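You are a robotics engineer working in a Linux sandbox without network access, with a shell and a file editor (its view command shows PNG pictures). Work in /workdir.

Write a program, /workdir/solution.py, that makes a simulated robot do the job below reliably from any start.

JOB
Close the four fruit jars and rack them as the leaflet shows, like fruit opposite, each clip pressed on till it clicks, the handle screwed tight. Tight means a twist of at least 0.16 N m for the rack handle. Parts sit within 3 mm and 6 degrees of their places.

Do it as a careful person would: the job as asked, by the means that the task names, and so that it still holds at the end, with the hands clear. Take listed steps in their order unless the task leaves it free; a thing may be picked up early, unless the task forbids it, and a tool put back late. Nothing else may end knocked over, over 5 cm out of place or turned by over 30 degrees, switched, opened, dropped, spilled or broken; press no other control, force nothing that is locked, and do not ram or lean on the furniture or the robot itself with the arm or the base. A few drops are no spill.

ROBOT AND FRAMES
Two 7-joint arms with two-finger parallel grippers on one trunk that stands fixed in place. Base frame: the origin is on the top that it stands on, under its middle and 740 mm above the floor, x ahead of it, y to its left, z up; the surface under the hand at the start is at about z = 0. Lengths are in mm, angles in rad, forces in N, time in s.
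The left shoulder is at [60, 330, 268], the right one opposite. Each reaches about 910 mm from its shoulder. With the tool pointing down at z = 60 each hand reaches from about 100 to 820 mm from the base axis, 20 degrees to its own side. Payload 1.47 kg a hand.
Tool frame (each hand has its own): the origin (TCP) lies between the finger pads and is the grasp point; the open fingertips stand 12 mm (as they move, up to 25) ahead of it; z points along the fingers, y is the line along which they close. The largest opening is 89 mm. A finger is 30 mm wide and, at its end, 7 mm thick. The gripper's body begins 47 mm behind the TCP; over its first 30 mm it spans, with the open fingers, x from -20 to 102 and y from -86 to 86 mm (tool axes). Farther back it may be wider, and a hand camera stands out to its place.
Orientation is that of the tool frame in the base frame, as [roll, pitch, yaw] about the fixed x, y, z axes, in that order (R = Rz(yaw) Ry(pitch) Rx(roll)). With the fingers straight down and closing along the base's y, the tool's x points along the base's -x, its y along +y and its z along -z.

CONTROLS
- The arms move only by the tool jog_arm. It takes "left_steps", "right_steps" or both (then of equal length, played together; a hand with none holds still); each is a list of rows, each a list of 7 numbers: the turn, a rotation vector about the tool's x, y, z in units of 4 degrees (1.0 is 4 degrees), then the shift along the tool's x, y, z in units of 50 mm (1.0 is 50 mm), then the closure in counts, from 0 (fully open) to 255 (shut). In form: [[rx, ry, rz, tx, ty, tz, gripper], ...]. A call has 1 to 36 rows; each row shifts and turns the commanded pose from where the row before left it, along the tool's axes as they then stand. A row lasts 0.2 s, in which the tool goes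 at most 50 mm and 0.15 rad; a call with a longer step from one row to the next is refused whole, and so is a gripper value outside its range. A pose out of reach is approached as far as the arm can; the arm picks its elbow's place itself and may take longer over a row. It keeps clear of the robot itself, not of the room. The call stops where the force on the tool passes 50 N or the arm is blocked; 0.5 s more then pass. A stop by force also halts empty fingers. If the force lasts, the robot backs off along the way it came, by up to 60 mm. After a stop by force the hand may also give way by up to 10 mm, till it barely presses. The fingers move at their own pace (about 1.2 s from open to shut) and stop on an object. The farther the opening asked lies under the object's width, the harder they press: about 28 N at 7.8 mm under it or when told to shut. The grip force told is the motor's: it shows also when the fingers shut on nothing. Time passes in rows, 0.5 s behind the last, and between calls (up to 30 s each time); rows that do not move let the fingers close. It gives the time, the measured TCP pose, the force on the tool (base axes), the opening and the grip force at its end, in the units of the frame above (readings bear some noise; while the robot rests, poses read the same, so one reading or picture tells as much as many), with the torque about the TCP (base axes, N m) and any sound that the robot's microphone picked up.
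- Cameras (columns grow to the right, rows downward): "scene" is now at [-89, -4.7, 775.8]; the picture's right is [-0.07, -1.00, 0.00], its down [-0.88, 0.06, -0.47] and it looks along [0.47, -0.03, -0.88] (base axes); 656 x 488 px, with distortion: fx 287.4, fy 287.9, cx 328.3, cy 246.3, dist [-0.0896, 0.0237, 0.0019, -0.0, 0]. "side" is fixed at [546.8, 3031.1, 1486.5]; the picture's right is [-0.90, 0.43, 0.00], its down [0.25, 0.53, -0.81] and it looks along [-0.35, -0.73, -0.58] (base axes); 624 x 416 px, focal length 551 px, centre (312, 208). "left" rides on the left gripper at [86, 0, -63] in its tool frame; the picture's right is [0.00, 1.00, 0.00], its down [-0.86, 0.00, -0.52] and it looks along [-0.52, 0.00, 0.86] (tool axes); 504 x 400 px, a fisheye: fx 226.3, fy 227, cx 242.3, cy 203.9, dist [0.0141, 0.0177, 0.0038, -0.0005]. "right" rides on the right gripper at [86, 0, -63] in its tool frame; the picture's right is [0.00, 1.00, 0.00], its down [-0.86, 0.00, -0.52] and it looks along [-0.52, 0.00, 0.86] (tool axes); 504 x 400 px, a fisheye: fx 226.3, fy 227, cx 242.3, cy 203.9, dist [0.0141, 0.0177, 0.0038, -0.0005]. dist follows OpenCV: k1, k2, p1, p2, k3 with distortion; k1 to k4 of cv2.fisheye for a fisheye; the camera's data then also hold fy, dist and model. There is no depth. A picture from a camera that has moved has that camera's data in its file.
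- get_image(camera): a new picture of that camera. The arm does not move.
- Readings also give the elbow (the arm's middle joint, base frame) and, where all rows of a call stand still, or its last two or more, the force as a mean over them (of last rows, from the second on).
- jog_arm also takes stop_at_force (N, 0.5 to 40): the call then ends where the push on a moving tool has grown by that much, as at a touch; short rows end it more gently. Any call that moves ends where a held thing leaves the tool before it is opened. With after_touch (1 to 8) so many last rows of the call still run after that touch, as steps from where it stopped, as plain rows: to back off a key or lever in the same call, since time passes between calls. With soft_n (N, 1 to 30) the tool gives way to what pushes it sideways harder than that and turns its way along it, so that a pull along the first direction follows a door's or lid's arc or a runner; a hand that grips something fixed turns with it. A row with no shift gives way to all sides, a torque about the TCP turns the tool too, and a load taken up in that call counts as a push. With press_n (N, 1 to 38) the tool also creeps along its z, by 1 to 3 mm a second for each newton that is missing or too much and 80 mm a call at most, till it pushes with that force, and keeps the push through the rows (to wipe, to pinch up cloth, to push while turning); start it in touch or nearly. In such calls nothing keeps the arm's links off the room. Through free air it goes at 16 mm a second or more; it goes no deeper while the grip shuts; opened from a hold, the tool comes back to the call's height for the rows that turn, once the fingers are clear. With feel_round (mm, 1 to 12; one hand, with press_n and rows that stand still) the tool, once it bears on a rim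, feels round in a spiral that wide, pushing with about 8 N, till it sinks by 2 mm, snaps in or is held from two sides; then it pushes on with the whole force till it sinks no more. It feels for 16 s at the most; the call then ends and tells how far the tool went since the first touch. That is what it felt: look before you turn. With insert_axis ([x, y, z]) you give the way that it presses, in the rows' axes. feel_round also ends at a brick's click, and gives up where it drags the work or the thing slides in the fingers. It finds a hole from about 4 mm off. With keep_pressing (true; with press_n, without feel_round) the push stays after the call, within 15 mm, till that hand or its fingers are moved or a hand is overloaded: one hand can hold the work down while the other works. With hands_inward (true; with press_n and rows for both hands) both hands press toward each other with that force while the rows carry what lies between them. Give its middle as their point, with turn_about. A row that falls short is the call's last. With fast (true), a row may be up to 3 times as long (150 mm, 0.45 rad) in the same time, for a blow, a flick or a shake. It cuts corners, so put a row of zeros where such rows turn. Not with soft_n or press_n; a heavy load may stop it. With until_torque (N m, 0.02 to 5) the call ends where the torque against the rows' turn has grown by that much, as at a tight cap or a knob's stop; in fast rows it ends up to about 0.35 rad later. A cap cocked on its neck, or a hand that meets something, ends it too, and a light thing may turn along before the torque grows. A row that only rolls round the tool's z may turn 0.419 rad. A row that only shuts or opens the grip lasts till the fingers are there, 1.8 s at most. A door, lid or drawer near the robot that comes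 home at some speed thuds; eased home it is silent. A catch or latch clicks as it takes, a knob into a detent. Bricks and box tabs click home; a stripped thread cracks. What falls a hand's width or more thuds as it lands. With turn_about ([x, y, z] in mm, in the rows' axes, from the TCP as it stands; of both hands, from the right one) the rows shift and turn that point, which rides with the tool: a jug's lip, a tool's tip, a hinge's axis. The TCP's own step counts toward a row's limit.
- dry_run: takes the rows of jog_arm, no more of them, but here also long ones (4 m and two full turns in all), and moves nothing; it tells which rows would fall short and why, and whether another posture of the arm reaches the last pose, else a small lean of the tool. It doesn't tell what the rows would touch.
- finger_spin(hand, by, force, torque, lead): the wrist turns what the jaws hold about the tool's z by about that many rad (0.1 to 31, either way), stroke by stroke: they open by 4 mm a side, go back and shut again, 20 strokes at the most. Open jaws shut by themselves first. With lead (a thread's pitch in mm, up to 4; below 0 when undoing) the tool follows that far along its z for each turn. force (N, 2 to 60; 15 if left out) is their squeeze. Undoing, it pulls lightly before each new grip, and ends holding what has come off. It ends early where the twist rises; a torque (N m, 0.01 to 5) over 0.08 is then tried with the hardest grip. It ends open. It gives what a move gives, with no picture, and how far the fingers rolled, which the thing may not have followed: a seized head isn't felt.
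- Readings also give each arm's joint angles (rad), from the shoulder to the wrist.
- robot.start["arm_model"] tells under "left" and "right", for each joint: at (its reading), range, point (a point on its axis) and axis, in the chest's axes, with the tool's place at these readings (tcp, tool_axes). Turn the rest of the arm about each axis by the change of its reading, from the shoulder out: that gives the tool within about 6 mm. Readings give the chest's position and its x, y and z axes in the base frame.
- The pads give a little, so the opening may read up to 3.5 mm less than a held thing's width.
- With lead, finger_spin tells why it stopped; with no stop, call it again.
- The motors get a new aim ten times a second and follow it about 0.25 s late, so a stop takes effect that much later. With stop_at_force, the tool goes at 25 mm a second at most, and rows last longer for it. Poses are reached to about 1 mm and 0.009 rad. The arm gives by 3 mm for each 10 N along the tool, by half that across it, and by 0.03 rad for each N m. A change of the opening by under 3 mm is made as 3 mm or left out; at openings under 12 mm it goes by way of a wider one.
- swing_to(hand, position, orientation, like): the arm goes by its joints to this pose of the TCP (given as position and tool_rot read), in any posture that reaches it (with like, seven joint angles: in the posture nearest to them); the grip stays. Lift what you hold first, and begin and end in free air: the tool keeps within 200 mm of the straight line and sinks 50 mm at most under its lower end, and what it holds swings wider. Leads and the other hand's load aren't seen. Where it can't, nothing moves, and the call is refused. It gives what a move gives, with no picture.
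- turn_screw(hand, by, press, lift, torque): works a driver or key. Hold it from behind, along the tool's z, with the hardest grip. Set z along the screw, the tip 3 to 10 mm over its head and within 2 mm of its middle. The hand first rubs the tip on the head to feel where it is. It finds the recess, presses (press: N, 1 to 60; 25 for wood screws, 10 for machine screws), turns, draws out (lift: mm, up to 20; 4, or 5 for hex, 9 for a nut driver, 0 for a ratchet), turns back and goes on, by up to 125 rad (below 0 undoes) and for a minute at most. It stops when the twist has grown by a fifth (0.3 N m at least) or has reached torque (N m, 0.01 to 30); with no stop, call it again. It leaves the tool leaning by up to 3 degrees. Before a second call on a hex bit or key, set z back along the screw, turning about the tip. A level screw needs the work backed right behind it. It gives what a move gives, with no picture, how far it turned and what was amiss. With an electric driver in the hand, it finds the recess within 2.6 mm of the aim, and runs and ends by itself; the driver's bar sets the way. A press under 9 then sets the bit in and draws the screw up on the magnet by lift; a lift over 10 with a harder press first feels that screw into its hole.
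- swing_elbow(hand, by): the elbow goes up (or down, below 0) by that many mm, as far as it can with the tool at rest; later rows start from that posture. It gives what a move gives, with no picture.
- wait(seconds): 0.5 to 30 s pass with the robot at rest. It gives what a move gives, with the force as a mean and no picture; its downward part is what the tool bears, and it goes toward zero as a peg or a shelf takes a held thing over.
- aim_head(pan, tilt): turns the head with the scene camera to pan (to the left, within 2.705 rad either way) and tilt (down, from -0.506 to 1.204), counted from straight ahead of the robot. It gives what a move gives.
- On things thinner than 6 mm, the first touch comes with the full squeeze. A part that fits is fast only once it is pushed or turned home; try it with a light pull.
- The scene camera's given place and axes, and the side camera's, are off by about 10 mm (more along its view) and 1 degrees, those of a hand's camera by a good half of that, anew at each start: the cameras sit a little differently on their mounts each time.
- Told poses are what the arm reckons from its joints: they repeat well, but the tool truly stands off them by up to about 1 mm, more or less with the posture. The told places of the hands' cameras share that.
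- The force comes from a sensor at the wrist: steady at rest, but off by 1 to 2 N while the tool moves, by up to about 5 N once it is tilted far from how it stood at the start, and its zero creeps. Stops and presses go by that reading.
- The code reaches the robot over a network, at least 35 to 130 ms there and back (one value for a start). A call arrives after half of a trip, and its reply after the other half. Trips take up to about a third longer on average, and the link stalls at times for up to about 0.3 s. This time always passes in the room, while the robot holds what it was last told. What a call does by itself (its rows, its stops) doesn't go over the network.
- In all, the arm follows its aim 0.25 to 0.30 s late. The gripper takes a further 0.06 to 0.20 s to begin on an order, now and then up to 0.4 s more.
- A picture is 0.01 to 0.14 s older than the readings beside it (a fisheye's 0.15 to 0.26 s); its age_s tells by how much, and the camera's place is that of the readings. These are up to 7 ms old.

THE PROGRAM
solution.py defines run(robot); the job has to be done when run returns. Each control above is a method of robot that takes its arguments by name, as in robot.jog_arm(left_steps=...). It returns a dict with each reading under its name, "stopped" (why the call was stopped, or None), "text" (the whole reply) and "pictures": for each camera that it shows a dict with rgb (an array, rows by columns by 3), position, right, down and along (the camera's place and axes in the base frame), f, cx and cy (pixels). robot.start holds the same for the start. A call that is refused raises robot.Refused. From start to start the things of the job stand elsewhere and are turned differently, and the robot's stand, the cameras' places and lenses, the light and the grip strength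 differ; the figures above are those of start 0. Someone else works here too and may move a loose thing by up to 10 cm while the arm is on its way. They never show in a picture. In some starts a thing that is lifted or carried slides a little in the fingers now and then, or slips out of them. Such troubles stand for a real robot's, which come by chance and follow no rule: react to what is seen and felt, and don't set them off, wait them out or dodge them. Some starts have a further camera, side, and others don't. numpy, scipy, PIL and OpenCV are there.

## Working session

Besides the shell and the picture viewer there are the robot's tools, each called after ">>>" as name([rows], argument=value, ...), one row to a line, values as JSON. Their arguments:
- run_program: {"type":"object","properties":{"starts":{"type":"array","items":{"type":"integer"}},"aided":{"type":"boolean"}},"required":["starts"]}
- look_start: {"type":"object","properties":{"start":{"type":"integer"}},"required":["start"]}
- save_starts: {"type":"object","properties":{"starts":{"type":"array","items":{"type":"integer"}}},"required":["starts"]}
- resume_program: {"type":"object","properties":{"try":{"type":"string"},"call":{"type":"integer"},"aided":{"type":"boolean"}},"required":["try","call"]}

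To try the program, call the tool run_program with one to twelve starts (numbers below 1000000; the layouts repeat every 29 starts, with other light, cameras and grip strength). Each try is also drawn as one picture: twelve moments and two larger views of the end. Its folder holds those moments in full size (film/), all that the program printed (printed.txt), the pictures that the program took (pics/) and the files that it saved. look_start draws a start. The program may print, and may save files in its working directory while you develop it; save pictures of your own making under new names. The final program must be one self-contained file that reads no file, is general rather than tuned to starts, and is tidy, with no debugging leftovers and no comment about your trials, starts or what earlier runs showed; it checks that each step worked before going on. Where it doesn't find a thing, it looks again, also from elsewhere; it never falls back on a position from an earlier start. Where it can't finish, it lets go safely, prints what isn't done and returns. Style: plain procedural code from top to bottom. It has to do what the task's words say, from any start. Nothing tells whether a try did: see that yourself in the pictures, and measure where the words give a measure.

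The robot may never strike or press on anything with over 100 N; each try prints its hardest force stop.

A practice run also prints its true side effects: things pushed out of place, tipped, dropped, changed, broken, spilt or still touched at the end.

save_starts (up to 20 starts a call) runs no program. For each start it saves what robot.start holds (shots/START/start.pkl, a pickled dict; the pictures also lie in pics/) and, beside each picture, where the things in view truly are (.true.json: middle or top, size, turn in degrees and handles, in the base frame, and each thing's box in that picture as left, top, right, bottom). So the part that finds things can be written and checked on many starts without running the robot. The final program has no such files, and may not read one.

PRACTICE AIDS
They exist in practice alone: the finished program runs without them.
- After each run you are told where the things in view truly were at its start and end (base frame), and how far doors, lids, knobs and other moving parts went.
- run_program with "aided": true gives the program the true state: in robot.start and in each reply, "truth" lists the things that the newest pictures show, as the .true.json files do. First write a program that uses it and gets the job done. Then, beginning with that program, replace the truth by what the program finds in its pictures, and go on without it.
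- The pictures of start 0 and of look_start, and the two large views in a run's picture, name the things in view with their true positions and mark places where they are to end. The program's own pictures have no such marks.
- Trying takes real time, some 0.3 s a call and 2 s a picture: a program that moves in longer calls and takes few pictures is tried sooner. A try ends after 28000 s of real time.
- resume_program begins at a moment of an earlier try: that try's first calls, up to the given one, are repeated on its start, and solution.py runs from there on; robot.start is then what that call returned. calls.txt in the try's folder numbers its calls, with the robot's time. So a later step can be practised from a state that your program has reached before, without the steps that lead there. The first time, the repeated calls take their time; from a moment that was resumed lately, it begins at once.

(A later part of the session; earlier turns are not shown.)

```bash
cd /workdir; cat src/p4_parts.py
```

```text
# ---------------------------------------------------------------- round parts

def greenness(view):
    return view["colour"][..., 1] / -0.2


def paleness(view):
    return view["colour"][..., 2] / -0.2


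def lid_green(view):
    return np.minimum(ramp(view["colour"][..., 1], -0.18, -0.28), ramp(view["colour"][..., 2], -0.6, -0.5))


def cherry_red(view):
    return np.minimum(ramp(view["colour"][..., 1], 0.1, 0.4), ramp(view["colour"][..., 2], -0.02, -0.15))


def plum_yellow(view):
    return np.minimum(ramp(view["colour"][..., 2], 0.15, 0.45), ramp(view["colour"][..., 1], 0.35, 0.2))


def ring_orange(view):
    return np.minimum(ramp(view["colour"][..., 1], 0.12, 0.5), ramp(view["colour"][..., 2], -0.2, -0.08))


def bar_blue(view):
    red, yellow = view["colour"][..., 1], view["colour"][..., 2]
    return np.minimum(ramp(yellow, -0.42, -0.62), ramp(red, -0.08, -0.2))


# Per kind: the colour that gives it away, the height of that, the radii it fills and those it leaves bare.
MARKS = {"cherry": (cherry_red, 62, (0, 17), (33, 46)), "plum": (plum_yellow, 62, (0, 17), (33, 46)),
         "lid": (lid_green, 10, (0, 25), (34, 44)), "ring": (ring_orange, 19, (23, 28), (0, 17))}
# Per kind, its round edges: a colour, whether that lies inside (1) or outside (-1), a weight, and the circles
# (radius, height) of which the edge is the outline (1) or the gap that they leave (-1).
FLANGE = (greenness, 1, 0.4, 1, [(29, 55), (29, 60), (22, 70)])
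MOUTH = [(19.5, 60.5), (19.5, 70)]
RIMS = {"cherry": [FLANGE, (cherry_red, 1, 0.6, -1, MOUTH)],
        "plum": [FLANGE, (plum_yellow, 1, 0.6, -1, MOUTH)],
        "lid": [(greenness, 1, 1.0, 1, [(28.2, 12.7)])],
        "lid on ring": [(greenness, 1, 0.55, 1, [(28.2, 12.7)]), (greenness, 1, 0.45, -1, [(24.5, -0.7), (24.5, 2.2)])],
        "ring": [(ring_orange, 1, 0.5, 1, [(28.8, 1), (28.8, 4)]), (ring_orange, -1, 0.5, -1, [(23.5, 1), (23.5, 4)])],
        "plate": [(paleness, 1, 1.0, 1, [(97, 0), (97, 5)])],
        "foot": [(paleness, 1, 1.0, 1, [(10.5, 12.5)])]}


def spot_round(views, kind):
    """Rough places of the loose parts of a kind, with scores, the likeliest first."""
    colour, height, filled, bare = MARKS[kind]
    grid = bench_grid((-60, 760), (-850, 700), 3, height)
    image = mosaic(views, colour, grid)
    score = (disc_mean(image, 3, *filled) - disc_mean(image, 3, *bare)) * on_bench(grid, 5)
    return peaks(score, grid, 0.2, 30)


def rim_score(views, kind, centre):
    """A function that tells how well a part's round edges fit the views for rows of (x, y, z, two tilts)."""
    normals, probes = circle(1, 0, 60), []
    for view in views:
        for colour, inside, weight, outline, circles in RIMS["lid on ring" if kind == "lid" and centre[2] > 60 else kind]:
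            radii, heights = np.array(circles, float).T
            eye = camera_pose(view)[0] - centre - heights.mean() * UP
            chosen = (outline * (radii - np.outer((normals @ eye - radii.mean()) / eye[2], heights))).argmax(1)
            edge = normals * radii[chosen, None] + heights[chosen, None] * UP
            blur = np.linalg.norm(eye) / 230
            sides = [np.concatenate([edge + normals * sign * k * blur for k in (1.0, 2.2)]) for sign in (-inside, inside)]
            probes.append((view, colour(view), *sides, weight / len(views)))

    def score(poses):
        at, rot = poses[:, None, :3], tipped(poses[:, 3:]).transpose(0, 2, 1) if poses[:, 3:].any() else np.eye(3)
        return sum(weight * mean_seen(np.clip(sample(view, at + inner @ rot, image)
                                              - sample(view, at + outer @ rot, image), -0.3, 1))
                   for view, image, inner, outer, weight in probes)

    return score


def best_views(views, centre, count):
    """The views that show what lies about a point best: from near by and with little in the way."""
    hidden = [np.isnan(sample(view, centre + circle(25, 0, 12))[:, 0]).mean() for view in views]
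    costs = [np.linalg.norm(view["place"] - centre) * (1 + 2 * share) for view, share in zip(views, hidden)]
    return [views[i] for i in np.argsort(costs) if hidden[i] < 0.7][:count]


def fit_round(views, kind, start, reach, rise=0, tilt=(0, 0)):
    """A round part with the middle of its underside within reach of start, and a score for the fit."""
    views = best_views(views, start + 55 * UP * (kind in JARS), 3) or views[:1]
    best, score = best_fit(rim_score(views, kind, start), (*start, *tilt), (reach, reach, rise, 0, 0), (1.5, 1.5, 3, 1, 1))
    return {"kind": kind, "at": at_height(best, max(best[2], 0)), "tilt": best[3:], "score": score}


def with_tilt(views, part):
    """A part as it is or, if it is a ring or a lid that leans on something, refitted with its tilt."""
    def resting(poses):
        rims = circle(26, 0, 72) @ tipped(poses[:, 2:]).transpose(0, 2, 1) + poses[:, None, :3] * (1, 1, 0)
        return np.c_[poses[:, :2], (floor_under(rims) - rims[..., 2]).max(1), poses[:, 2:]]

    if part["kind"] not in ("ring", "lid"):
        return part
    score = rim_score(best_views(views, part["at"], 3) or views[:1], part["kind"], part["at"])
    fits = [best_fit(lambda poses: score(resting(poses)), (*part["at"][:2], 0, 0), (6, 6, spread, spread), (2, 2, 7, 7))
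            for spread in (0, 42)]
    best, fit = fits[int(fits[1][1] > fits[0][1] + 0.03)]
    at = resting(best[None])[0, :3]
    return {**part, "at": at, "tilt": best[2:], "score": fit} if fit > part["score"] - 0.08 else part


def fit_jar(views, jar, reach):
    """A standing jar refitted near its place, by the ring or the lid on it if it has one."""
    top = jar.get("top", jar["kind"])
    rise = (SEATS[top] - SEATS[jar["kind"]]) * UP
    seen = fit_round(views, top, jar["at"] + rise, reach)
    return {**jar, "at": seen["at"] - rise, "score": seen["score"]}


def lies_on_jar(views, kind, at):
    """Whether the views show a ring or a lid on the jar whose seat is at."""
    if kind == "ring":
        return fit_round(views, kind, at, 6)["score"] > 0.4
    middle = at + np.concatenate([circle(radius, 6, 12) for radius in (4, 9, 13)])
    green = np.concatenate([sample(view, middle, greenness(view)) for view in views])
    return (green > 0.7).sum() > 0.4 * np.isfinite(green).sum()


def arches(radius, xs, span):
    """Points on top of a jar that lies along x with its flange at x = 0, up to span degrees from its crest."""
    return np.array([(x, 0, 28) + radius * heading(90 + angle)[[2, 0, 1]]
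                     for x in xs for angle in range(-span, span + 1, 15)])


def fit_fallen_jar(views, start, reach, spread):
    """A jar on its side near the pose start (its flange's x and y, its mouth's bearing), as a part with a score."""
    views = best_views(views, at_height(start, 30), 3) or views[:1]
    glass = np.r_[arches(28, (-1, 2), 75), arches(22, (6, 9), 45)]
    beside = np.r_[arches(26, (-6, -8, -16), 45), [(x, y, 28) for x in (-2, 0, 2) for y in (-35, -33, 33, 35)],
                   arches(24, (26,), 60)]
    body = arches(24, (-15, -25, -35, -45), 45)
    images = [(view, np.clip(greenness(view), 0, 1), ramp(np.linalg.norm(view["colour"][..., 1:], axis=-1), 0.08, 0.2))
              for view in views]

    def score(poses):
        seen = lambda view, points, image: mean_seen(sample(view, laid_out(points, poses), image))
        return sum(seen(view, glass, green) - seen(view, beside, green) + 0.4 * (seen(view, body, strange) - 1)
                   for view, green, strange in images) / len(views)

    best, fit = best_fit(score, start, (reach, reach, spread), (3, 3, 10))
    yellow = np.concatenate([sample(view, laid_out(body, best[None])[0])[:, 2] for view in views])
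    return {"kind": JARS[int((yellow > 0.05).mean() > 0.15)], "at": at_height(best, 0), "yaw": best[2],
            "standing": False, "score": fit}


def spot_fallen_jars(views):
    """The jars that lie on their sides, the clearest first."""
    grid = bench_grid((-60, 760), (-850, 700), 3, 46)
    glass = disc_mean(mosaic(views, greenness, grid), 3, 0, 9)
    places = [place for place, _ in peaks(glass * on_bench(grid), grid, 0.4, 21)
              if all(apart(place, part["at"]) > (100 if part["kind"] == "rack" else 36) for part in world["parts"])]
    jars = [fit_fallen_jar(views, at_height(place, 0), 15, 180) for place in places[:25]]
    upright = lambda jar: fit_round(views, jar["kind"], jar["at"] - 18 * heading(jar["yaw"]), 15)["score"] > 0.4
    return sorted((jar for jar in jars if jar["score"] > 0.5 and not upright(jar)), key=lambda jar: -jar["score"])


# ---------------------------------------------------------------- straight edges: the clips and the board

LIGHT_AND_WARMTH = np.array([(1, 0), (0, 0.5), (0, 1)], np.float32)


def edge_field(views, grid):
    """Per grid cell, how clearly edges run there in the views, with their doubled angle, as a complex number."""
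    step = grid[1, 0, 0] - grid[0, 0, 0]
    total, weights = np.zeros(grid.shape[:2], np.complex64), np.zeros(grid.shape[:2], np.float32)
    for view in views:
        offset = camera_pose(view)[0] - grid
        distance = np.linalg.norm(offset, axis=-1)
        image = cv2.GaussianBlur(sample(view, grid) @ LIGHT_AND_WARMTH, (0, 0), 0.5 / step)
        slope = (cv2.Sobel(image, -1, 0, 1) + 1j * cv2.Sobel(image, -1, 1, 0)) / (8 * step)
        size = np.linalg.norm(slope, axis=-1) + 1e-6
        weight = np.isfinite(size) * np.minimum(230 / distance, 1.2) ** 3 * (offset[..., 2] / distance) ** 2
        total += weight * np.nan_to_num((slope ** 2).sum(-1) * (1 / (size * (size + 0.03))))
        weights += weight
    return ndimage.gaussian_filter(total / np.maximum(weights, 0.4), 0.7 / step)


def strokes(corners, z, mirrored=True):
    """A bent line as strokes: their points about 2 mm apart, and the doubled angle of their normal."""
    result = []
    for side in (1, -1) if mirrored else (1,):
        line = np.array([(side * x, y, z) for x, y in corners], float)
        for a, b in zip(line, line[1:]):
            count = max(int(apart(a, b) / 2), 2)
            result.append((a + (np.arange(count)[:, None] + 0.5) / count * (b - a),
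                           -np.exp(2j * np.radians(bearing(b - a)))))
    return result


# A clip's own frame: its length along x. Lying, its hump points along y from the top plate at y = 0.
CLIP_LYING = strokes([(0, 13), (6.7, 12.5), (6.7, 0), (29.5, 0), (29.8, -26)], 16)
CLIP_STANDING = (strokes([(7, 8), (29.5, 8), (29.5, -8), (7, -8)], 29)
                 + strokes([(0, 8), (6.7, 8), (6.7, -8), (0, -8)], 41.5))
BOARD_EDGE = strokes([(85, 92), (85, -128), (0, -128)], 8) + strokes([(20, 92), (85, 92)], 8)


def stroke_score(views, model, centre, reach, step, lift=0):
    """A function that tells how well the strokes fit the views for rows of (x, y, yaw)."""
    xs, ys = (centre[0] - reach, centre[0] + reach), (centre[1] - reach, centre[1] + reach)
    fields = {z: edge_field(views, bench_grid(xs, ys, step, z + lift)) for z in {p[0, 2] for p, _ in model}}
    lengths = np.sqrt([len(points) for points, _ in model])

    def score(poses):
        fits = []
        for points, normal in model:
            cells = (laid_out(points, poses)[..., :2] - (xs[0], ys[0])) / step
            edges = ndimage.map_coordinates(fields[points[0, 2]], cells.transpose(2, 0, 1), order=1).mean(1)
            fits.append((edges * np.conj(normal * np.exp(2j * np.radians(poses[:, 2])))).real)
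        fits = np.array(fits)
        mean = lengths @ fits / lengths.sum()
        return 0.4 * mean + 0.6 * lengths @ np.minimum(fits, mean) / lengths.sum()

    return score


def spot_strokes(views, model, grid, yaws):
    """Poses (x, y, yaw) at which the strokes may lie in the grid, the likeliest first."""
    step = grid[1, 0, 0] - grid[0, 0, 0]
    heights = {points[0, 2] for points, _ in model}
    fields = {z: edge_field(views, grid + z * UP) for z in heights}
    half, scores = int(45 / step), []
    for yaw in yaws:
        score = 0
        for z in heights:
            kernel = np.zeros((2 * half + 1, 2 * half + 1), np.complex64)
            for points, normal in model:
                cells = np.round(points @ turn(UP, yaw).T / step).astype(int) + half
                if points[0, 2] == z:
                    np.add.at(kernel, (cells[:, 0], cells[:, 1]), normal * np.exp(2j * np.radians(yaw)))
            score += sum(cv2.filter2D(part(fields[z]).copy(), -1, part(kernel).copy()) for part in (np.real, np.imag))
        scores.append(score / sum(len(points) for points, _ in model))
    best = np.max(scores, 0) * on_bench(grid, -15) * (np.linalg.norm(grid - world["rack"]["at"], axis=-1) > 100)
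    cells = np.dstack([grid[..., :2], np.array(yaws)[np.argmax(scores, 0)]])
    return [cell for cell, _ in peaks(best, cells, 0.08, 10)]


def fit_clip(views, start, standing, reach, lift=0):
    """A clip near the pose start (x, y, yaw) and that far above the bench, as a part with a score."""
    near = best_views(views, at_height(start, lift + 16), 4) or views[:1]
    score = stroke_score(near, CLIP_STANDING if standing else CLIP_LYING, start, 50 + reach, 0.6, lift)
    best, fit = best_fit(score, start, (reach, reach, 2 * reach), (1.5, 1.5, 3))
    return {"kind": "clip", "at": at_height(best, lift), "yaw": best[2], "standing": standing, "score": fit}


def clip_middle(clip):
    return clip["at"] - (0 if clip["standing"] else 7.5) * heading(clip["yaw"] + 90)


def spot_clips(views, xs, ys, lifts):
    """The clips that lie or stand within these bounds and at these heights, the clearest first."""
    found = []
    for lift in lifts:
        for standing, model, yaws in ((False, CLIP_LYING, range(0, 360, 6)), (True, CLIP_STANDING, range(0, 180, 6))):
            starts = spot_strokes(views, model, bench_grid(xs, ys, 1.5, lift), yaws)
            found += [fit_clip(views, start, standing, 3.1, lift) for start in starts[:16]]
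    clips = []
    for clip in sorted(found, key=lambda clip: -clip["score"]):
        if all(apart(clip_middle(clip), clip_middle(known)) > 30 for known in clips):
            clips.append(clip)
    return clips


def fit_board(views, rings):
    """The board that four rings lie on in a square, as a part; None where they don't."""
    places = np.array([ring["at"] for ring in rings])
    if len(places) != 4 or np.ptp(np.linalg.norm(places - places.mean(0), axis=1)) > 15:
        return None
    middle = places.mean(0)
    yaw = np.degrees(np.angle(-(((places - middle) @ (1, 1j, 0)) ** 4).sum())) / 4
    score = stroke_score(views, BOARD_EDGE, middle, 175, 1.5)
    fits = [best_fit(score, (*middle[:2], yaw + quarter), (4, 4, 0), (2, 2, 2), 1) for quarter in range(0, 360, 90)]
    best, _ = max(fits, key=lambda fit: fit[1])
    return {"kind": "board", "at": at_height(best, 0), "yaw": best[2]}


# ---------------------------------------------------------------- the handle

def blue_blob(view, near, reach):
    """The blue bar in the level plane through near: its middle there and its bearing, or None."""
    grid = bench_grid((near[0] - reach, near[0] + reach), (near[1] - reach, near[1] + reach), 0.7, near[2])
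    blue = sample(view, grid, bar_blue(view))
    labels, count = ndimage.label(ndimage.binary_closing(blue > 0.4, iterations=3))
    if not count:
        return None
    blob = ndimage.binary_fill_holes(labels == np.bincount(labels.ravel())[1:].argmax() + 1)
    fringe = ndimage.binary_dilation(blob, iterations=2)
    cut = np.isnan(blue[fringe]).sum() > 25 or fringe.sum() > fringe[1:-1, 1:-1].sum()
    if cut or not 650 < blob.sum() * 0.49 < 2300:
        return None
    return grid[blob].mean(0), bearing(np.linalg.eigh(np.cov(grid[blob][:, :2].T))[1][:, 1])


def spot_blue(views):
    """Points at which the handle's bar may be, the likeliest first."""
    found = []
    for height in (10, 25, 60, 100, HANDLE_LENGTH):
        grid = bench_grid((-60, 760), (-850, 700), 3, height)
        blue = mean_seen(np.array([sample(view, grid, bar_blue(view)) for view in views]), 0, 2 / len(views))
        far = np.linalg.norm(grid - world["rack"]["at"], axis=-1)
        found += peaks(disc_mean(blue, 3, 0, 20) * on_bench(grid, -40) * ramp(far, 900, 550), grid, 0.12, 40)[:2]
    return [place for place, _ in sorted(found, key=lambda peak: -peak[1])]


def spot_handle(views):
    """The handle as a part, whether it lies or stands; None if the views don't show it."""
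    for place in spot_blue(views):
        handle = fit_handle(views, place)
        if handle and handle["score"] > 0.12:
            return handle
    return None


def fit_handle(views, near):
    """The handle with its bar near that point, as a part; None unless two views show the bar."""
    blobs = [(view, blue_blob(view, near, 70)) for view in views]
    blobs = [(view, camera_pose(view)[0], *blob) for view, blob in blobs if blob]
    blobs = sorted(blobs, key=lambda blob: np.linalg.norm(blob[1] - near))[:4]
    if len(blobs) < 2:
        return None
    across = [(np.eye(3) - np.outer(unit(p - eye), unit(p - eye))) / np.sum((p - eye) ** 2) for _, eye, p, _ in blobs]
    steady = np.diag([0, 0, 2e-8])
    bar = np.linalg.solve(sum(across) + steady, sum(a @ blob[1] for a, blob in zip(across, blobs)) + steady @ near)
    bar[2] = max(bar[2], 9)
    handle = {"kind": "handle", "at": bar, "yaw": blobs[0][3], "standing": bar[2] > HANDLE_LENGTH - 10, "score": 1.0}
    if handle["standing"]:
        return {**handle, "at": at_height(bar, HANDLE_LENGTH), "stem": -UP}
    lengths = np.arange(14, HANDLE_LENGTH - 1, 2.5)
    radii = np.where(lengths > HANDLE_LENGTH - 14, 10.5, 5)[:, None]

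    def score(angles):
        yaw, pitch = np.radians(angles.T)
        stems = np.c_[np.cos(yaw) * np.cos(pitch), np.sin(yaw) * np.cos(pitch), np.sin(pitch)][:, None]
        line, total = bar + lengths[:, None] * stems, 0
        for view, eye, _, _ in blobs:
            sides, pale = unit(np.cross(stems, eye - line)), paleness(view)
            for sign in (-1, 1):
                inner, outer = (sample(view, line + sign * sides * (radii + k), pale) for k in (-1.6, 1.6))
                total += mean_seen(np.clip(inner - outer, -0.5, 1))
        return total / (2 * len(blobs)) - (line[:, -1, 2] < 10)

    fits = [best_fit(score, (handle["yaw"] + side, -bar[2] / 3), (12, 36), (1.5, 1.5)) for side in (-90, 90)]
    (yaw, pitch), fit = max(fits, key=lambda fit: fit[1])
    return {**handle, "stem": heading(yaw) * np.cos(np.radians(pitch)) + UP * np.sin(np.radians(pitch)), "score": fit}


# ---------------------------------------------------------------- what is in the way

def posts_of(part):
    """Upright cylinders (x, y, radius, top) that hold a part."""
    kind, (x, y, z) = part["kind"], part["at"]
    if kind == "rack":
        return [(x, y, 97, 4), (x, y, 10, 15), (x, y, 5, STUD_TOP)] + [
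            (*socket[:2], 29, SEATS[stack[-1]] + HEIGHTS[stack[-1]])
            for socket, stack in zip(sockets(), part["stacks"]) if stack]
    if kind == "board":
        return [(*(part["at"] + 96 * heading(part["yaw"] - 90))[:2], 5, 22)]
    if kind == "clip":
        model = CLIP_STANDING if part["standing"] else CLIP_LYING
        points = np.concatenate([points[::2] for points, _ in model]) @ turn(UP, part["yaw"]).T + part["at"]
        return [(px, py, 2.5, top) for px, py, top in points]
    if kind == "handle":
        bar = [(part["at"] + k * heading(part["yaw"]), 10) for k in range(-21, 22, 7)]
        stem = [(part["at"] + k * part["stem"], 6 if k < 120 else 12) for k in range(14, 130, 7)]
        return [(p[0], p[1], radius, p[2] + radius) for p, radius in bar + stem]
    if not part.get("standing", True):
        middles = np.array([(along, side, 0) for along in (-45, -23, -1) for side in (-15, 15)])
        return [(px, py, 16, 58) for px, py, _ in part["at"] + middles @ turn(UP, part["yaw"]).T]
    return [(x, y, 29, z + HEIGHTS[kind] + 8 * ("top" in part) + np.hypot(*part.get("tilt", (0, 0))) / 2)]


def solids_of(part):
    """The board and its rails as boxes, each the rows (normal, offset) of its faces."""
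    if part["kind"] != "board":
        return []
    normals = np.array([heading(part["yaw"] + quarter) for quarter in range(0, 360, 90)] + [UP])
    boxes = [(85, 92, 85, 128, 8)] + [(76, y + 4, 76, 4 - y, 16) for y in (-61, -29, 29, 61)]
    return [np.c_[normals, normals @ part["at"] + box] for box in boxes]


def floor_under(points):
    """The height of the bench, the board or the rack's frame under these points."""
    floors = [planes[4, 3] * ((points @ planes[:4, :3].T - planes[:4, 3]).max(-1) < 0)
              for part in world["parts"] for planes in solids_of(part)]
    middle = np.linalg.norm((points - world["rack"]["at"])[..., :2], axis=-1)
    socket = np.linalg.norm((points[..., None, :] - sockets())[..., :2], axis=-1).min(-1)
    return np.max(floors + [6 * (middle < 97), 17 * (middle < 10), 19 * (np.abs(socket - 28.8) < 1.8)], 0)


def bare_wood(view):
    """1 where a view shows the plain bench, 0 where it shows anything else."""
    light, red, yellow = cv2.split(cv2.GaussianBlur(np.nan_to_num(view["colour"]), (0, 0), 1.0))
    slope = np.hypot(cv2.Sobel(light, -1, 1, 0), cv2.Sobel(light, -1, 0, 1)) / 8
    thing = ((np.abs(red - 0.015) > 0.145) | (np.abs(yellow - 0.035) > 0.185) | (slope > 0.05)).astype(np.uint8)
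    thing = cv2.morphologyEx(thing, cv2.MORPH_CLOSE, cv2.getStructuringElement(cv2.MORPH_ELLIPSE, (11, 11)))
    blank = cv2.dilate(np.isnan(view["colour"][..., 0]).astype(np.uint8), np.ones((9, 9))) > 0
    return np.where(blank, np.nan, 1 - thing).astype(np.float32)


def map_clutter(views, slack):
    """Carve out of the space over the bench all that some view sees through; the rest is clutter."""
    grid = bench_grid(*CLUTTER_AREA, CELL)
    corner, heights = grid[0, 0, :2], np.arange(CELL / 2, 290, CELL)
    bare, hidden = (np.zeros((len(heights), *grid.shape[:2]), np.float32) for _ in range(2))
    posts = np.concatenate([FIXED_POSTS, [(*world["rack"]["at"][:2], 97, 19)], *map(posts_of, world["parts"])])
    for view in views:
        eye = camera_pose(view)[0]
        image = sample(view, grid, bare_wood(view))
        image[ndimage.binary_dilation(image < 0.7, np.ones((2 * slack + 1,) * 2))] = 0
        known = ~on_bench(grid, 8) | (np.linalg.norm(grid - eye, axis=-1) > 1.9 * eye[2])
        for x, y, radius, top in posts:
            for scale in eye[2] / (eye[2] - np.linspace(0, min(top, eye[2] - 60), int(top / 20) + 2)):
                middle = eye[:2] + ((x, y) - eye[:2]) * scale
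                known |= np.linalg.norm(grid[..., :2] - middle, axis=-1) < radius * scale + 8 + 2 * CELL * slack
        for planes in [planes for part in world["parts"] for planes in solids_of(part)]:
            known |= (grid @ planes[:4, :3].T - planes[:4, 3]).max(-1) < 14 + 2 * CELL * slack
        image[known & ~(image > 0.7)] = np.nan
        for level, z in enumerate(heights[heights < eye[2] - 40]):
            scale = eye[2] / (eye[2] - z)
            row, column = (corner - eye[:2]) * (scale - 1) / CELL
            seen = cv2.warpAffine(image, np.array([[scale, 0, column], [0, scale, row]]), image.shape[::-1],
                                  flags=cv2.INTER_NEAREST | cv2.WARP_INVERSE_MAP, borderValue=np.nan)
            bare[level] += seen > 0.7
            hidden[level] += seen <= 0.7
    solid = (hidden >= 3) & (bare <= 0.15 * hidden) & on_bench(grid, 8)
    labels, _ = ndimage.label(ndimage.binary_dilation(solid), np.ones((3, 3, 3)))
    solid &= np.isin(labels, np.flatnonzero(np.bincount(labels[0].ravel()) >= 25))
    world["heights"] = (solid * (heights[:, None, None] + CELL / 2)).max(0)
    clear_clutter([])


def clear_clutter(parts):
    """Drop low clutter that has turned out to be these parts, and work out the distances to the rest."""
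    grid, heights = bench_grid(*CLUTTER_AREA, CELL), world["heights"]
    for part in parts:
        for x, y, radius, top in posts_of(part):
            heights[(np.linalg.norm(grid[..., :2] - (x, y), axis=-1) < radius + 28) & (heights < top + 70)] = 0
    free = np.arange(0, 360, CELL) > heights[..., None] - 1e-3
    free[0, 0, 0] = False
    world["clutter"] = (ndimage.distance_transform_edt(free) * CELL - CELL / 2).astype(np.float32)
```

```bash
cd /workdir; cat src/p6_carry.py
```

```text
# ---------------------------------------------------------------- grips

def tilt_of(part):
    return tipped([part.get("tilt", (0, 0))])[0]


def frame_of(part):
    """A part's own frame: the middle of its underside and its axes, as if it stood upright."""
    if part["kind"] == "handle":
        y = unit(np.cross(-part["stem"], heading(part["yaw"])))
        return part["at"] + HANDLE_LENGTH * part["stem"], np.array([np.cross(y, -part["stem"]), y, -part["stem"]]).T
    rot = tilt_of(part) @ turn(UP, part.get("yaw", 0))
    if part.get("standing", True):
        return part["at"], rot
    if part["kind"] == "clip":
        return part["at"] - CLIP_LEG * rot[:, 1] + 8 * UP, rot @ turn((1, 0, 0), -90)
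    return part["at"] - 57 * rot[:, 0] + 26 * UP, rot @ turn((0, 1, 0), 87)


def part_at(kind, at, rot):
    """The part whose own frame is (at, rot), set down on the bench."""
    part = {"kind": kind, "at": at_height(at, 0), "yaw": bearing(rot[:, 0]), "standing": rot[2, 2] > 0.7}
    if kind == "handle":
        part.update(at=at + HANDLE_LENGTH * rot[:, 2], stem=-rot[:, 2])
    elif kind == "clip" and not part["standing"]:
        part.update(at=at_height(at + CLIP_LEG * rot[:, 2], 0), yaw=bearing(rot[:, 2]) - 90)
    elif not part["standing"]:
        part.update(at=at_height(at + 57 * rot[:, 2], 0), yaw=bearing(rot[:, 2]))
    return part


def balls_of(kind):
    """A part as balls (x, y, z, radius) in its own frame."""
    if kind == "handle":
        return np.array([(x, 0, HANDLE_LENGTH, 11) for x in range(-24, 25, 12)]
                        + [(0, 0, z, 13 if z < 15 else 7) for z in range(9, 126, 9)])
    if kind == "clip":
        return np.array([(x, 0, 27, 9) for x in range(-28, 29, 8)] + [(0, 0, 36, 10)]
                        + [(x, 0, z, 9) for x in (-29, 29) for z in (7, 17)])
    rings = {"ring": [(25.5, 1.5, 20, 5)], "lid": [(22, 7, 12, 9), (9, 7, 4, 10)]}.get(
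        kind, [(20, 8, 10, 9), (0, 30, 1, 29), (22, 59, 12, 10), (0, 52, 1, 22)])
    return np.concatenate([np.c_[circle(radius, z, count), np.full(count, size)] for radius, z, count, size in rings])


def pinches(tip, closing, approach, size, opening, cost, floor=1.2, **more):
    """The two ways of shutting the fingers on something of that size, their tips' middle at tip or above the floor."""
    options = []
    for y in (closing, -closing):
        r = np.array([np.cross(y, approach), y, approach]).T
        lowest = tip[2] - 15 * abs(r[2, 0]) - (opening / 2 + 7) * abs(r[2, 1])
        p = tip - approach * (tip_reach(size) + max(0, floor - lowest) / -approach[2])
        options.append({"p": p, "r": r, "back": -HOVER * approach, "size": size, "opening": opening, "cost": cost,
                        "rests": False, "final": True, **more})
    return options


def round_grips(part):
    """Jars are taken by the flange, lids by the rim, and rings by their wall."""
    options, at = [], part["at"]
    if not part.get("standing", True):
        mouth, across = heading(part["yaw"]), heading(part["yaw"] + 90)
        for tilt in (30, 22, 10, 0, -25):
            approach = turn(across, tilt) @ -UP
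            options += pinches(at - 30 * mouth + 27.5 * UP + 11 * approach, across, approach, 52, 72, (30 - tilt) / 20)
        return options
    for yaw in range(0, 360 if part["kind"] == "ring" else 180, 15):
        across = heading(yaw)
        if part["kind"] == "ring":
            options += pinches(at + 23.2 * across, across, -UP, 10.4, 22, 0, 0, rests=True)
            for tilt in (-18, 18):
                approach = turn(across, tilt) @ -UP
                tip = at + 25.3 * across + 10.5 * unit(approach * (1, 1, 0)) + 4.6 * UP
                for opening in (20, 14):
                    options += pinches(tip, across, approach, 6.5, opening, 8 - opening / 4, 0, rests=True, final=False)
            continue
        for tilt in (0, -15, 15, -30, 30, -42, 42):
            approach = turn(across, tilt) @ -UP
            if part["kind"] == "lid":
                tip = at + 2 * UP + 9 * unit(approach * (1, 1, 0)) + 15 * abs(np.sin(np.radians(tilt))) * UP
            else:
                tip = at + 57 * UP + 22 * approach
            for opening in (76, 67):
                options += pinches(tip, across, approach, 56.8, opening, abs(tilt) / 15 + (76 - opening) / 12)
    if part["kind"] in JARS and at[2] > 4:
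        return [{**option, "back": HOVER * UP} for option in options]
    if np.any(part.get("tilt")) or apart(at, world["rack"]["at"]) < 110:
        rot = tilt_of(part)
        options = [{**o, "p": at + rot @ (o["p"] - at), "r": rot @ o["r"], "back": rot @ o["back"]} for o in options]
        return [{**o, "cost": o["cost"] + sunk(o)} for o in options if sunk(o) < 4 - world["margin"]]
    return options


def sunk(option):
    """How far a grip's fingertips would be in the bench, the board or the rack's frame."""
    tips = np.array([(x, side * y, tip_reach(option["size"])) for x in range(-15, 16, 5) for side in (-1, 1)
                     for y in np.arange(option["size"] / 2, option["opening"] / 2 + 8, 2)])
    tips = option["p"] + tips @ option["r"].T
    return max(0, (floor_under(tips) - tips[:, 2]).max())


def clip_grips(clip):
    """A standing clip is pressed on by its hump, from above; the other grips serve to stand it up or shift it."""
    options, at = [], clip["at"]
    along, legs = heading(clip["yaw"]), heading(clip["yaw"] - 90)
    if clip["standing"]:
        options += pinches(at + 29.3 * UP, along, -UP, 14.8, 28, 0, rests=True)
        for tilt in range(-45, 46, 15):
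            options += pinches(at + 30 * UP, along, turn(along, tilt) @ -UP, 14.8, 26, 1, 30, final=False)
            options += pinches(at + 24 * UP, legs, turn(legs, tilt) @ -UP, 16, 28, 1, final=False)
        return options
    for tilt in (30, 22, 40, 15, 0, -15, -30, -40):
        cos, sin = np.cos(np.radians(tilt)), np.sin(np.radians(tilt))
        approach, height = sin * legs - cos * UP, (1.2 + 15 * abs(sin)) * UP
        for opening in (78, 72):
            cost = abs(tilt - 30) / 25 + (78 - opening) / 6
            options += pinches(at + (27 - 15 * cos) * legs + height, along, approach, 64.4, opening, cost)
        if -15 <= tilt <= 22:
            back = 2 + 15 * cos + 16 * max(-sin, 0) / cos
            options += pinches(at - back * legs + height, along, approach, 14.8, 26, 3.5)
        options += pinches(at - 6.5 * legs + height, legs, sin * along - cos * UP, 13.5, 26, 2 + abs(tilt) / 30,
                           final=False)
    return options


def handle_grips(handle):
    """A standing handle is taken by its bar from above, a lying one by its stem; an end of the bar serves to shift it."""
    at, rot = frame_of(handle)
    if handle["standing"]:
        return pinches(handle["at"] - 20.4 * UP, rot[:, 1], -UP, 18.4, 44, 0)
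    options, stem = [], rot[:, 2]
    for roll in (0, -15, 15, -30, 30, -45, 45):
        closing = turn(stem, roll) @ unit(np.cross(UP, stem))
        for pitch in (30, 15, 0, -20, -40):
            approach = turn(closing, pitch) @ np.cross(closing, stem)
            for length in (90, 70, 50, 35):
                for depth in (7, 3):
                    cost = abs(roll) / 25 + (30 - pitch) / 30 + (90 - length) / 30 + (7 - depth) / 5
                    grips = pinches(at + length * stem + depth * approach, closing, approach, 10, 22, cost)
                    options += [o for o in grips if (o["p"] - at - length * stem) @ approach > -23.5]
    for outward in (rot[:, 0], -rot[:, 0]):
        down = np.cross(outward, stem) * np.sign(np.cross(stem, outward)[2])
        for tilt in np.radians((0, 15, 30)):
            approach = np.cos(tilt) * down - np.sin(tilt) * outward
            options += pinches(handle["at"] + 22.5 * outward + 7 * down, stem, approach, 18.4, 30, 3, final=False)
    return options


def grips_of(part):
    return {"clip": clip_grips, "handle": handle_grips}.get(part["kind"], round_grips)(part)


def as_load(part, option, p, r):
    """How a part sits in a tool that has shut on it at the pose (p, r)."""
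    at, rot = frame_of(part)
    load = {"kind": part["kind"], "size": option["size"], "opening": option["opening"],
            "level": part["kind"] in JARS and part.get("standing", True),
            "extras": {key: part[key] for key in ("top",) if key in part}}
    return seated(load, (at - p) @ r, r.T @ rot)


def seated(load, at, rot):
    balls = balls_of(load["kind"])
    return {**load, "at": at, "rot": rot, "balls": np.c_[at + balls[:, :3] @ rot.T, balls[:, 3]]}


# ---------------------------------------------------------------- places

def all_round(at, rot, cost=0.0, step=30):
    """A place (at, rot, cost) for a part, turned every way about the upright."""
    return [(at, turn(UP, yaw) @ rot, cost) for yaw in range(0, 360, step)]


def free_spots(part, upright):
    """Places on the bare bench within easy reach, for a part as it lies or stood upright."""
    grid = bench_grid((140, 560), (-520, 380), 20, 15).reshape(-1, 3)
    room = 55 + gap_to_room(grid[:, None], np.array([55.0]), [part])
    reach = {side: np.linalg.norm(grid[:, :2] - (60, side * 330), axis=1) for side in (-1, 1)}
    cost = ((95 - room) / 10 + np.linalg.norm(grid - world["rack"]["at"], axis=1) / 250
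            + np.maximum(0, 250 - np.linalg.norm(grid, axis=1)) / 25
            + 3 * (not upright) * (np.linalg.norm(grid - part["at"], axis=1) < 80)
            + sum(weight * (np.maximum(0, reach[side] - 540) + np.maximum(0, 280 - reach[side])) / 60
                  for side, weight in ((-1, 1.0), (1, 0.3))))
    spots = []
    for i in np.argsort(cost):
        if room[i] > 45 and on_bench(grid[i], 50) and all(apart(grid[i], spot) > 70 for spot, _ in spots):
            spots.append((grid[i], cost[i]))
    at, rot = (0 * UP, np.eye(3)) if upright else frame_of({**part, "tilt": (0, 0)})
    if part["kind"] == "handle" and not upright and not part["standing"]:
        rot = Rotation.align_vectors([unit(rot[:, 2] * (1, 1, 0))], [rot[:, 2]])[0].as_matrix() @ rot
    middle = balls_of(part["kind"])[:, :3].mean(0) * (0, 0, 1)
    height = 0 if upright or part.get("standing", True) else {"handle": 10, "clip": 8}.get(part["kind"], 26)
    places = [(at_height(spot - turned @ middle, height), turned, cost)
              for spot, cost in spots[:6] for _, turned, _ in all_round(at, rot)]
    return places if upright else with_room_to_grip(part, places)


def with_room_to_grip(part, places):
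    """The places, dearer where the hand would lack the room to take the part up again."""
    ats, rots = (np.array([place[k] for place in places]).reshape(-1, *shape) for k, shape in ((0, [3]), (1, [3, 3])))
    gaps = []
    for option in sorted((o for o in grips_of(part) if o["final"]), key=lambda o: o["cost"])[:2]:
        load = as_load(part, option, option["p"], option["r"])
        r = rots @ load["rot"].T
        gaps.append(hand_gap(ats - r @ load["at"], r, option["opening"], [part]) if places else [])
    return [(at, rot, cost + max(0, 8 - gap) / 2) for (at, rot, cost), gap in zip(places, np.min(gaps, 0))]


def rack_places(kind, socket):
    """The places for a part on the stack in a socket, or for the handle on the stud."""
    rack = world["rack"]
    at = at_height(rack["at"] if kind == "handle" else sockets()[socket], RESTS[kind])
    return all_round(at, turn(UP, rack["yaw"] + 90), step=180 if kind == "clip" else 20)


def put_options(load, places, skip=()):
    """The tool poses that hold the load a little above each of the places, where it has room."""
    options = []
    for number, (at, rot, cost) in enumerate(places):
        r = rot @ load["rot"].T
        options.append({"p": at - r @ load["at"] + 8 * UP, "r": r, "back": (HOVER - 8) * UP, "cost": cost,
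                        "opening": load["opening"], "place": number})
    if not options:
        return []
    p, r = (np.array([option[key] for option in options]) for key in "pr")
    room = np.minimum(gap_to_room(*place_balls(load["balls"], p, r), [world["rack"], *skip]),
                      bench_gap(p, r, load["opening"]) - 2)
    return [option for option, gap in zip(options, room) if gap > 7 + world["margin"]]


def style_of(load):
    """What matters about a grip when the part may be put down turned any way."""
    return (load["opening"], *np.round(load["at"] / 4), *np.round(load["rot"][:, 2] * 10))


def plan_hand(hand, part, grips, places, skip):
    """The grips, best first, with which this hand can take a part and put it at one of the places."""
    puts, good = {}, []
    for _ in range(5):
        ranked = rank_poses(hand, grips, skip)
        for option in ranked:
            style = style_of(option["load"])
            if style not in puts and not (good and sum(map(bool, puts.values())) >= 3):
                puts[style] = rank_poses(hand, put_options(option["load"], places, [part]), [part], most=24)
            if puts.get(style):
                onward = min(put["cost"] / 2 + 0.5 * max(0, abs(put["q"][4] - option["q"][4]) - 1.5) ** 2
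                             * (1 + 4 * option["load"]["level"]) for put in puts[style])
                good.append({**option, "cost": option["cost"] + onward})
        if not ranked or any(option["cost"] < 7 for option in good):
            break
        grips = [option for option in grips if style_of(option["load"]) not in puts]
        puts = {}
    return sorted(good, key=lambda option: option["cost"])


def plan_pick(part, places, final, ignore=()):
    """The hand, and its grips best first, that can take a part and put it at one of the places."""
    grips = []
    for option in grips_of(part):
        doubt = sum(3 * (abs(option["r"][:, 1] @ r[:, 1]) > 0.9) + 2 * (angle_between(option["r"], r) < 25)
                    for p, r in world["failed grips"] if np.linalg.norm(option["p"] - p) < 15)
        if doubt < 10 and (option["final"] or not final):
            grips.append({**option, "cost": option["cost"] + doubt,
                          "load": as_load(part, option, option["p"], option["r"])})
    skip = [part, *ignore] + parts_of("board") * (part["kind"] == "ring" or bool(np.any(part.get("tilt"))))
    plans = []
    for hand in sorted(HANDS, key=lambda hand: hand != state["working"]):
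        if not state[hand]["mount"].any() or (plans and plans[0][2] < 4):
            continue
        good = plan_hand(hand, part, grips, places, skip)
        if good:
            plans.append((hand, good, good[0]["cost"] + (hand != state["working"])))
    return min(plans, key=lambda plan: plan[2])[:2] if plans else None


def plan_move(part, places):
    """The hand, the grips and the goal for a part's next move; None if there is none.

    A standing part goes straight to its places. One that lies is first stood up on a free spot,
    and one that is hard to get at, or has fallen onto something, is first shifted as it is.
    """
    if (part["at"][2] < 4 or part["kind"] in ("ring", "handle")) and not np.any(part.get("tilt")):
        goal = places if part.get("standing", True) else free_spots(part, True)
        plan = plan_pick(part, goal, True)
        if plan:
            return *plan, goal
    goal = free_spots(part, False)
    plan = plan_pick(part, goal, False)
    return plan and (*plan, goal)


# ---------------------------------------------------------------- picking up and setting down

def see_again(view, part):
    """The part as a close view shows it, near where it was thought to be; None if it isn't there."""
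    kind = part["kind"]
    if kind == "clip":
        seen = fit_clip([view], (*part["at"][:2], part["yaw"]), part["standing"], 9, part["at"][2])
        return seen if seen["score"] > 0.24 else None
    if kind in JARS and not part.get("standing", True):
        seen = fit_fallen_jar([view], (*part["at"][:2], part["yaw"]), 9, 20)
        return {**seen, "kind": kind} if seen["score"] > 0.4 else None
    if kind != "handle":
        tilt = part.get("tilt", (0, 0))
        rise = 6 * (kind == "ring" and not np.any(tilt))
        seen = fit_jar([view], part, 12) if kind in JARS else fit_round([view], kind, part["at"], 12, rise, tilt)
        return seen if seen["score"] > 0.25 else None
    bar = blue_blob(view, part["at"], 50)
    if bar is None or apart(bar[0], part["at"]) > 12:
        return None
    if not part["standing"]:
        return part if apart(bar[0], part["at"]) < 4 else None
    foot = fit_round([view], "foot", at_height(bar[0], 0), 4.6)
    yaw = part["yaw"] + (bar[1] - part["yaw"] + 90) % 180 - 90
    return {**part, "at": at_height((foot["at"] if foot["score"] > 0.4 else bar[0]), HANDLE_LENGTH), "yaw": yaw}


def check_grip(hand):
    load, width = state[hand]["load"], reading(hand, "grip_width")
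    if width < 3:
        lose_load(hand)
    if abs(width - load["size"]) > 3.5:
        load["size"] = width
        raise Trouble(f"the {load['kind']} sits askew in the fingers")


def aim_at(hand, part, grips):
    """Hover over a part for the first of the grips that can be reached, and fit that grip to a last look."""
    take_turn(hand)
    grip(hand, OPEN if part["kind"] == "handle" else grips[0]["opening"])
    option = hover_at(hand, grips, f"the {part['kind']}")
    seen, just_found = see_again(take_view(hand), part), part.pop("just found", False)
    if seen is None and not just_found:
        forget(part)
        miss(part["kind"], part["at"], "isn't where it was")
    world["failed grips"].append((option["p"], option["r"]))
    old_at, old_rot = frame_of(part)
    part.update(seen or {})
    at, rot = frame_of(part)
    p, r = at + rot @ old_rot.T @ (option["p"] - old_at), rot @ old_rot.T @ option["r"]
    if hand_gap(p[None], r[None], option["opening"], option["skip"])[0] < world["margin"] - 3:
        raise Trouble(f"the {part['kind']} has moved")
    check_reach(hand, p + 2 * r[:, 2], r)
    if state[hand]["opening"] != option["opening"]:
        grip(hand, option["opening"])
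    return {**option, "p": p, "r": r}


def pick(hand, part, grips):
    """Take a part and lift it."""
    part["tries"] = part.get("tries", 0) + 1
    option = aim_at(hand, part, grips)
    p, r = option["p"], option["r"]
    state["retreat"] = p + option["back"]
    glide(hand, p + option["back"], r)
    if settle(hand, p - 7 * r[:, 2], r) and feel(hand, (12 if option["rests"] else 7) * r[:, 2], 3):
        shift(hand, -0.4 * r[:, 2])
    forget(part)
    if (pose(hand)[0] - p) @ r[:, 2] < (-5 if option["rests"] else -3):
        miss(part["kind"], part["at"], "doesn't let the fingers down")
    if abs(grip(hand, 0) - option["size"]) > 3.5:
        grip(hand, option["opening"])
        miss(part["kind"], part["at"], "isn't between the fingers")
    state[hand]["load"] = as_load(part, option, *((p, r) if option["rests"] else pose(hand)))
    shift(hand, option["back"], step=12.0)
    state["retreat"] = None
    check_grip(hand)
    world["failed grips"].pop()


def carry_to(hand, places, what, extra_cost=lambda q: 0):
    """Bring the load over the best of the places, and return that place's number."""
    ranked = rank_poses(hand, put_options(state[hand]["load"], places))
    option = hover_at(hand, sorted(ranked, key=lambda option: option["cost"] + extra_cost(option["q"])), what)
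    check_grip(hand)
    return option["place"]


def touch_down(hand, at, rot, clear, depth=5):
    """Lower the load from clear above a place until it rests; returns how far above the place that is."""
    load = state[hand]["load"]
    r = rot @ load["rot"].T
    p = at - r @ load["at"]
    if state[hand]["aim"][0][2] < p[2] + clear:
        glide(hand, at_height(state[hand]["aim"][0], p[2] + clear))
    glide(hand, at_height(p, min(state[hand]["aim"][0][2], p[2] + max(clear, CLEAR_HEIGHT - at[2]))), r)
    state["retreat"] = p + HOVER * UP
    rests = not settle(hand, p + clear * UP, r, load["at"]) or feel(hand, -(clear + depth) * UP, 2.5)
    check_grip(hand)
    if not rests:
        raise Trouble(f"the {load['kind']} finds nothing to rest on")
    return pose(hand)[0][2] - p[2]


def take_up_slide(hand, at, rot, high):
    """Feel on the ledge beside its place how far the load has slid down in the fingers, and allow for that."""
    load, r = state[hand]["load"], state[hand]["aim"][1]
    ledge = LEDGES[load["kind"]]
    slid = touch_down(hand, at + 7 * r[:, 1], rot, high + ledge + 4) - ledge
    if slid > 18:
        raise Trouble(f"something is in the {load['kind']}'s way")
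    if slid > 1.5:
        state[hand]["load"] = seated(load, load["at"] - slid * UP @ r, load["rot"])
    return slid > 1.5


def seat_load(hand, at, rot, spacing):
    """Lower the load into its place; where it lands high, try round about, so far apart."""
    kind = state[hand]["load"]["kind"]
    ledge, seated_below = LEDGES[kind], 8.0 if kind in JARS else 2.2
    for hop, aside in enumerate([0 * UP, *circle(spacing, 0, 6), *circle(1.85 * spacing, 0, 12)]):
        high = touch_down(hand, at + aside, rot, ledge + (5 if hop else 16))
        if high > (ledge + 1.5 if hop else seated_below) and take_up_slide(hand, at, rot, high):
            high = touch_down(hand, at + aside, rot, ledge + 5)
        if high <= seated_below:
            return
    raise Trouble(f"the {kind} won't go down into its place")


def let_go(hand, opening):
    """Open the fingers, draw them back along their own line, and rise."""
    state[hand]["load"] = state["retreat"] = None
    grip(hand, opening)
    z = state[hand]["aim"][1][:, 2]
    shift(hand, -WITHDRAW * z, step=12.0)
    shift(hand, (HOVER + WITHDRAW * z[2]) * UP)


def set_down(hand, places):
    """Put the load on the bench at one of the places; it is a known part again."""
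    load = state[hand]["load"]
    at, rot, _ = places[carry_to(hand, places, "a free spot")]
    touch_down(hand, at, rot, 24, 22)
    p, r = pose(hand)
    part = part_at(load["kind"], at_height(p + r @ load["at"], at[2]), r @ load["rot"])
    world["parts"].append({**part, **load["extras"]})
    if part["kind"] == "handle":
        state[hand]["load"] = None
        grip(hand, load["size"] + 5)
    let_go(hand, load["opening"] + 14 * (part["kind"] == "handle"))


def shift_part(part):
    """Put a part on a free spot as it is; tells whether there was a way to."""
    goal = free_spots(part, False)
    plan = plan_pick(part, goal, False)
    if plan:
        pick(plan[0], part, plan[1])
        set_down(plan[0], goal)
    return bool(plan)


def make_room(part):
    """Shift a neighbour that keeps the hands from a part; failing that, make do with less room."""
    racked = [(apart(socket, part["at"]), k) for k, socket in enumerate(sockets())
              if 0 < len(world["rack"]["stacks"][k]) < len(LAYERS)]
    if racked and min(racked)[0] < 75 and part["kind"] not in JARS:
        loosen(min(racked)[1])
        forget(part)
        world["sought"] = (part["kind"], part["at"])
        return
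    spots = free_spots(part, False)
    loose = [known for known in world["parts"] if known is not part and known["kind"] not in ("rack", "board")]
    for neighbour in sorted(loose, key=lambda known: apart(known["at"], part["at"]))[:3]:
        if plan_pick(part, spots, False, [neighbour]) and shift_part(neighbour):
            return
    world["failed grips"] = world["failed grips"][1:]
    world["margin"] = max(world["margin"] - 2.5, -6.5)
    raise Trouble(f"no hand can take the {part['kind']}")


def loose_parts(kind):
    """The loose parts of a kind, in the order to try them; they are looked for if none is known."""
    for thorough in (False, True):
        if not parts_of(kind):
            search_for(kind, thorough)
    if not parts_of(kind):
        if kind != "handle" and not world["emptied"]:
            world.update(emptied=True, sought=(kind, world["rack"]["at"]))
            for socket in range(len(SOCKETS)):
                loosen(socket)
        raise Trouble(f"no {kind} is to be seen")
    return sorted(parts_of(kind), key=lambda part: (part.get("tries", 0), "top" not in part, not part.get("standing"),
                                                    -part["at"][1]))


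def fetch(kind, socket):
    """Pick up a part so that it can be put in its place in the rack; returns the hand that holds it."""
    for moves in range(6):
        parts, places = loose_parts(kind), rack_places(kind, socket)
        if strays():
            raise Trouble("the rack has to be cleared first")
        if moves >= 3:
            world["margin"] = max(world["margin"] - 2.5, -6.5)
        for part in parts:
            plan = plan_move(part, places)
            if plan:
                hand, grips, goal = plan
                pick(hand, part, grips)
                if goal is places:
                    return hand
                set_down(hand, goal)
                break
        else:
            make_room(parts[0])
    raise Trouble(f"the {kind} can't be brought to its place")
```

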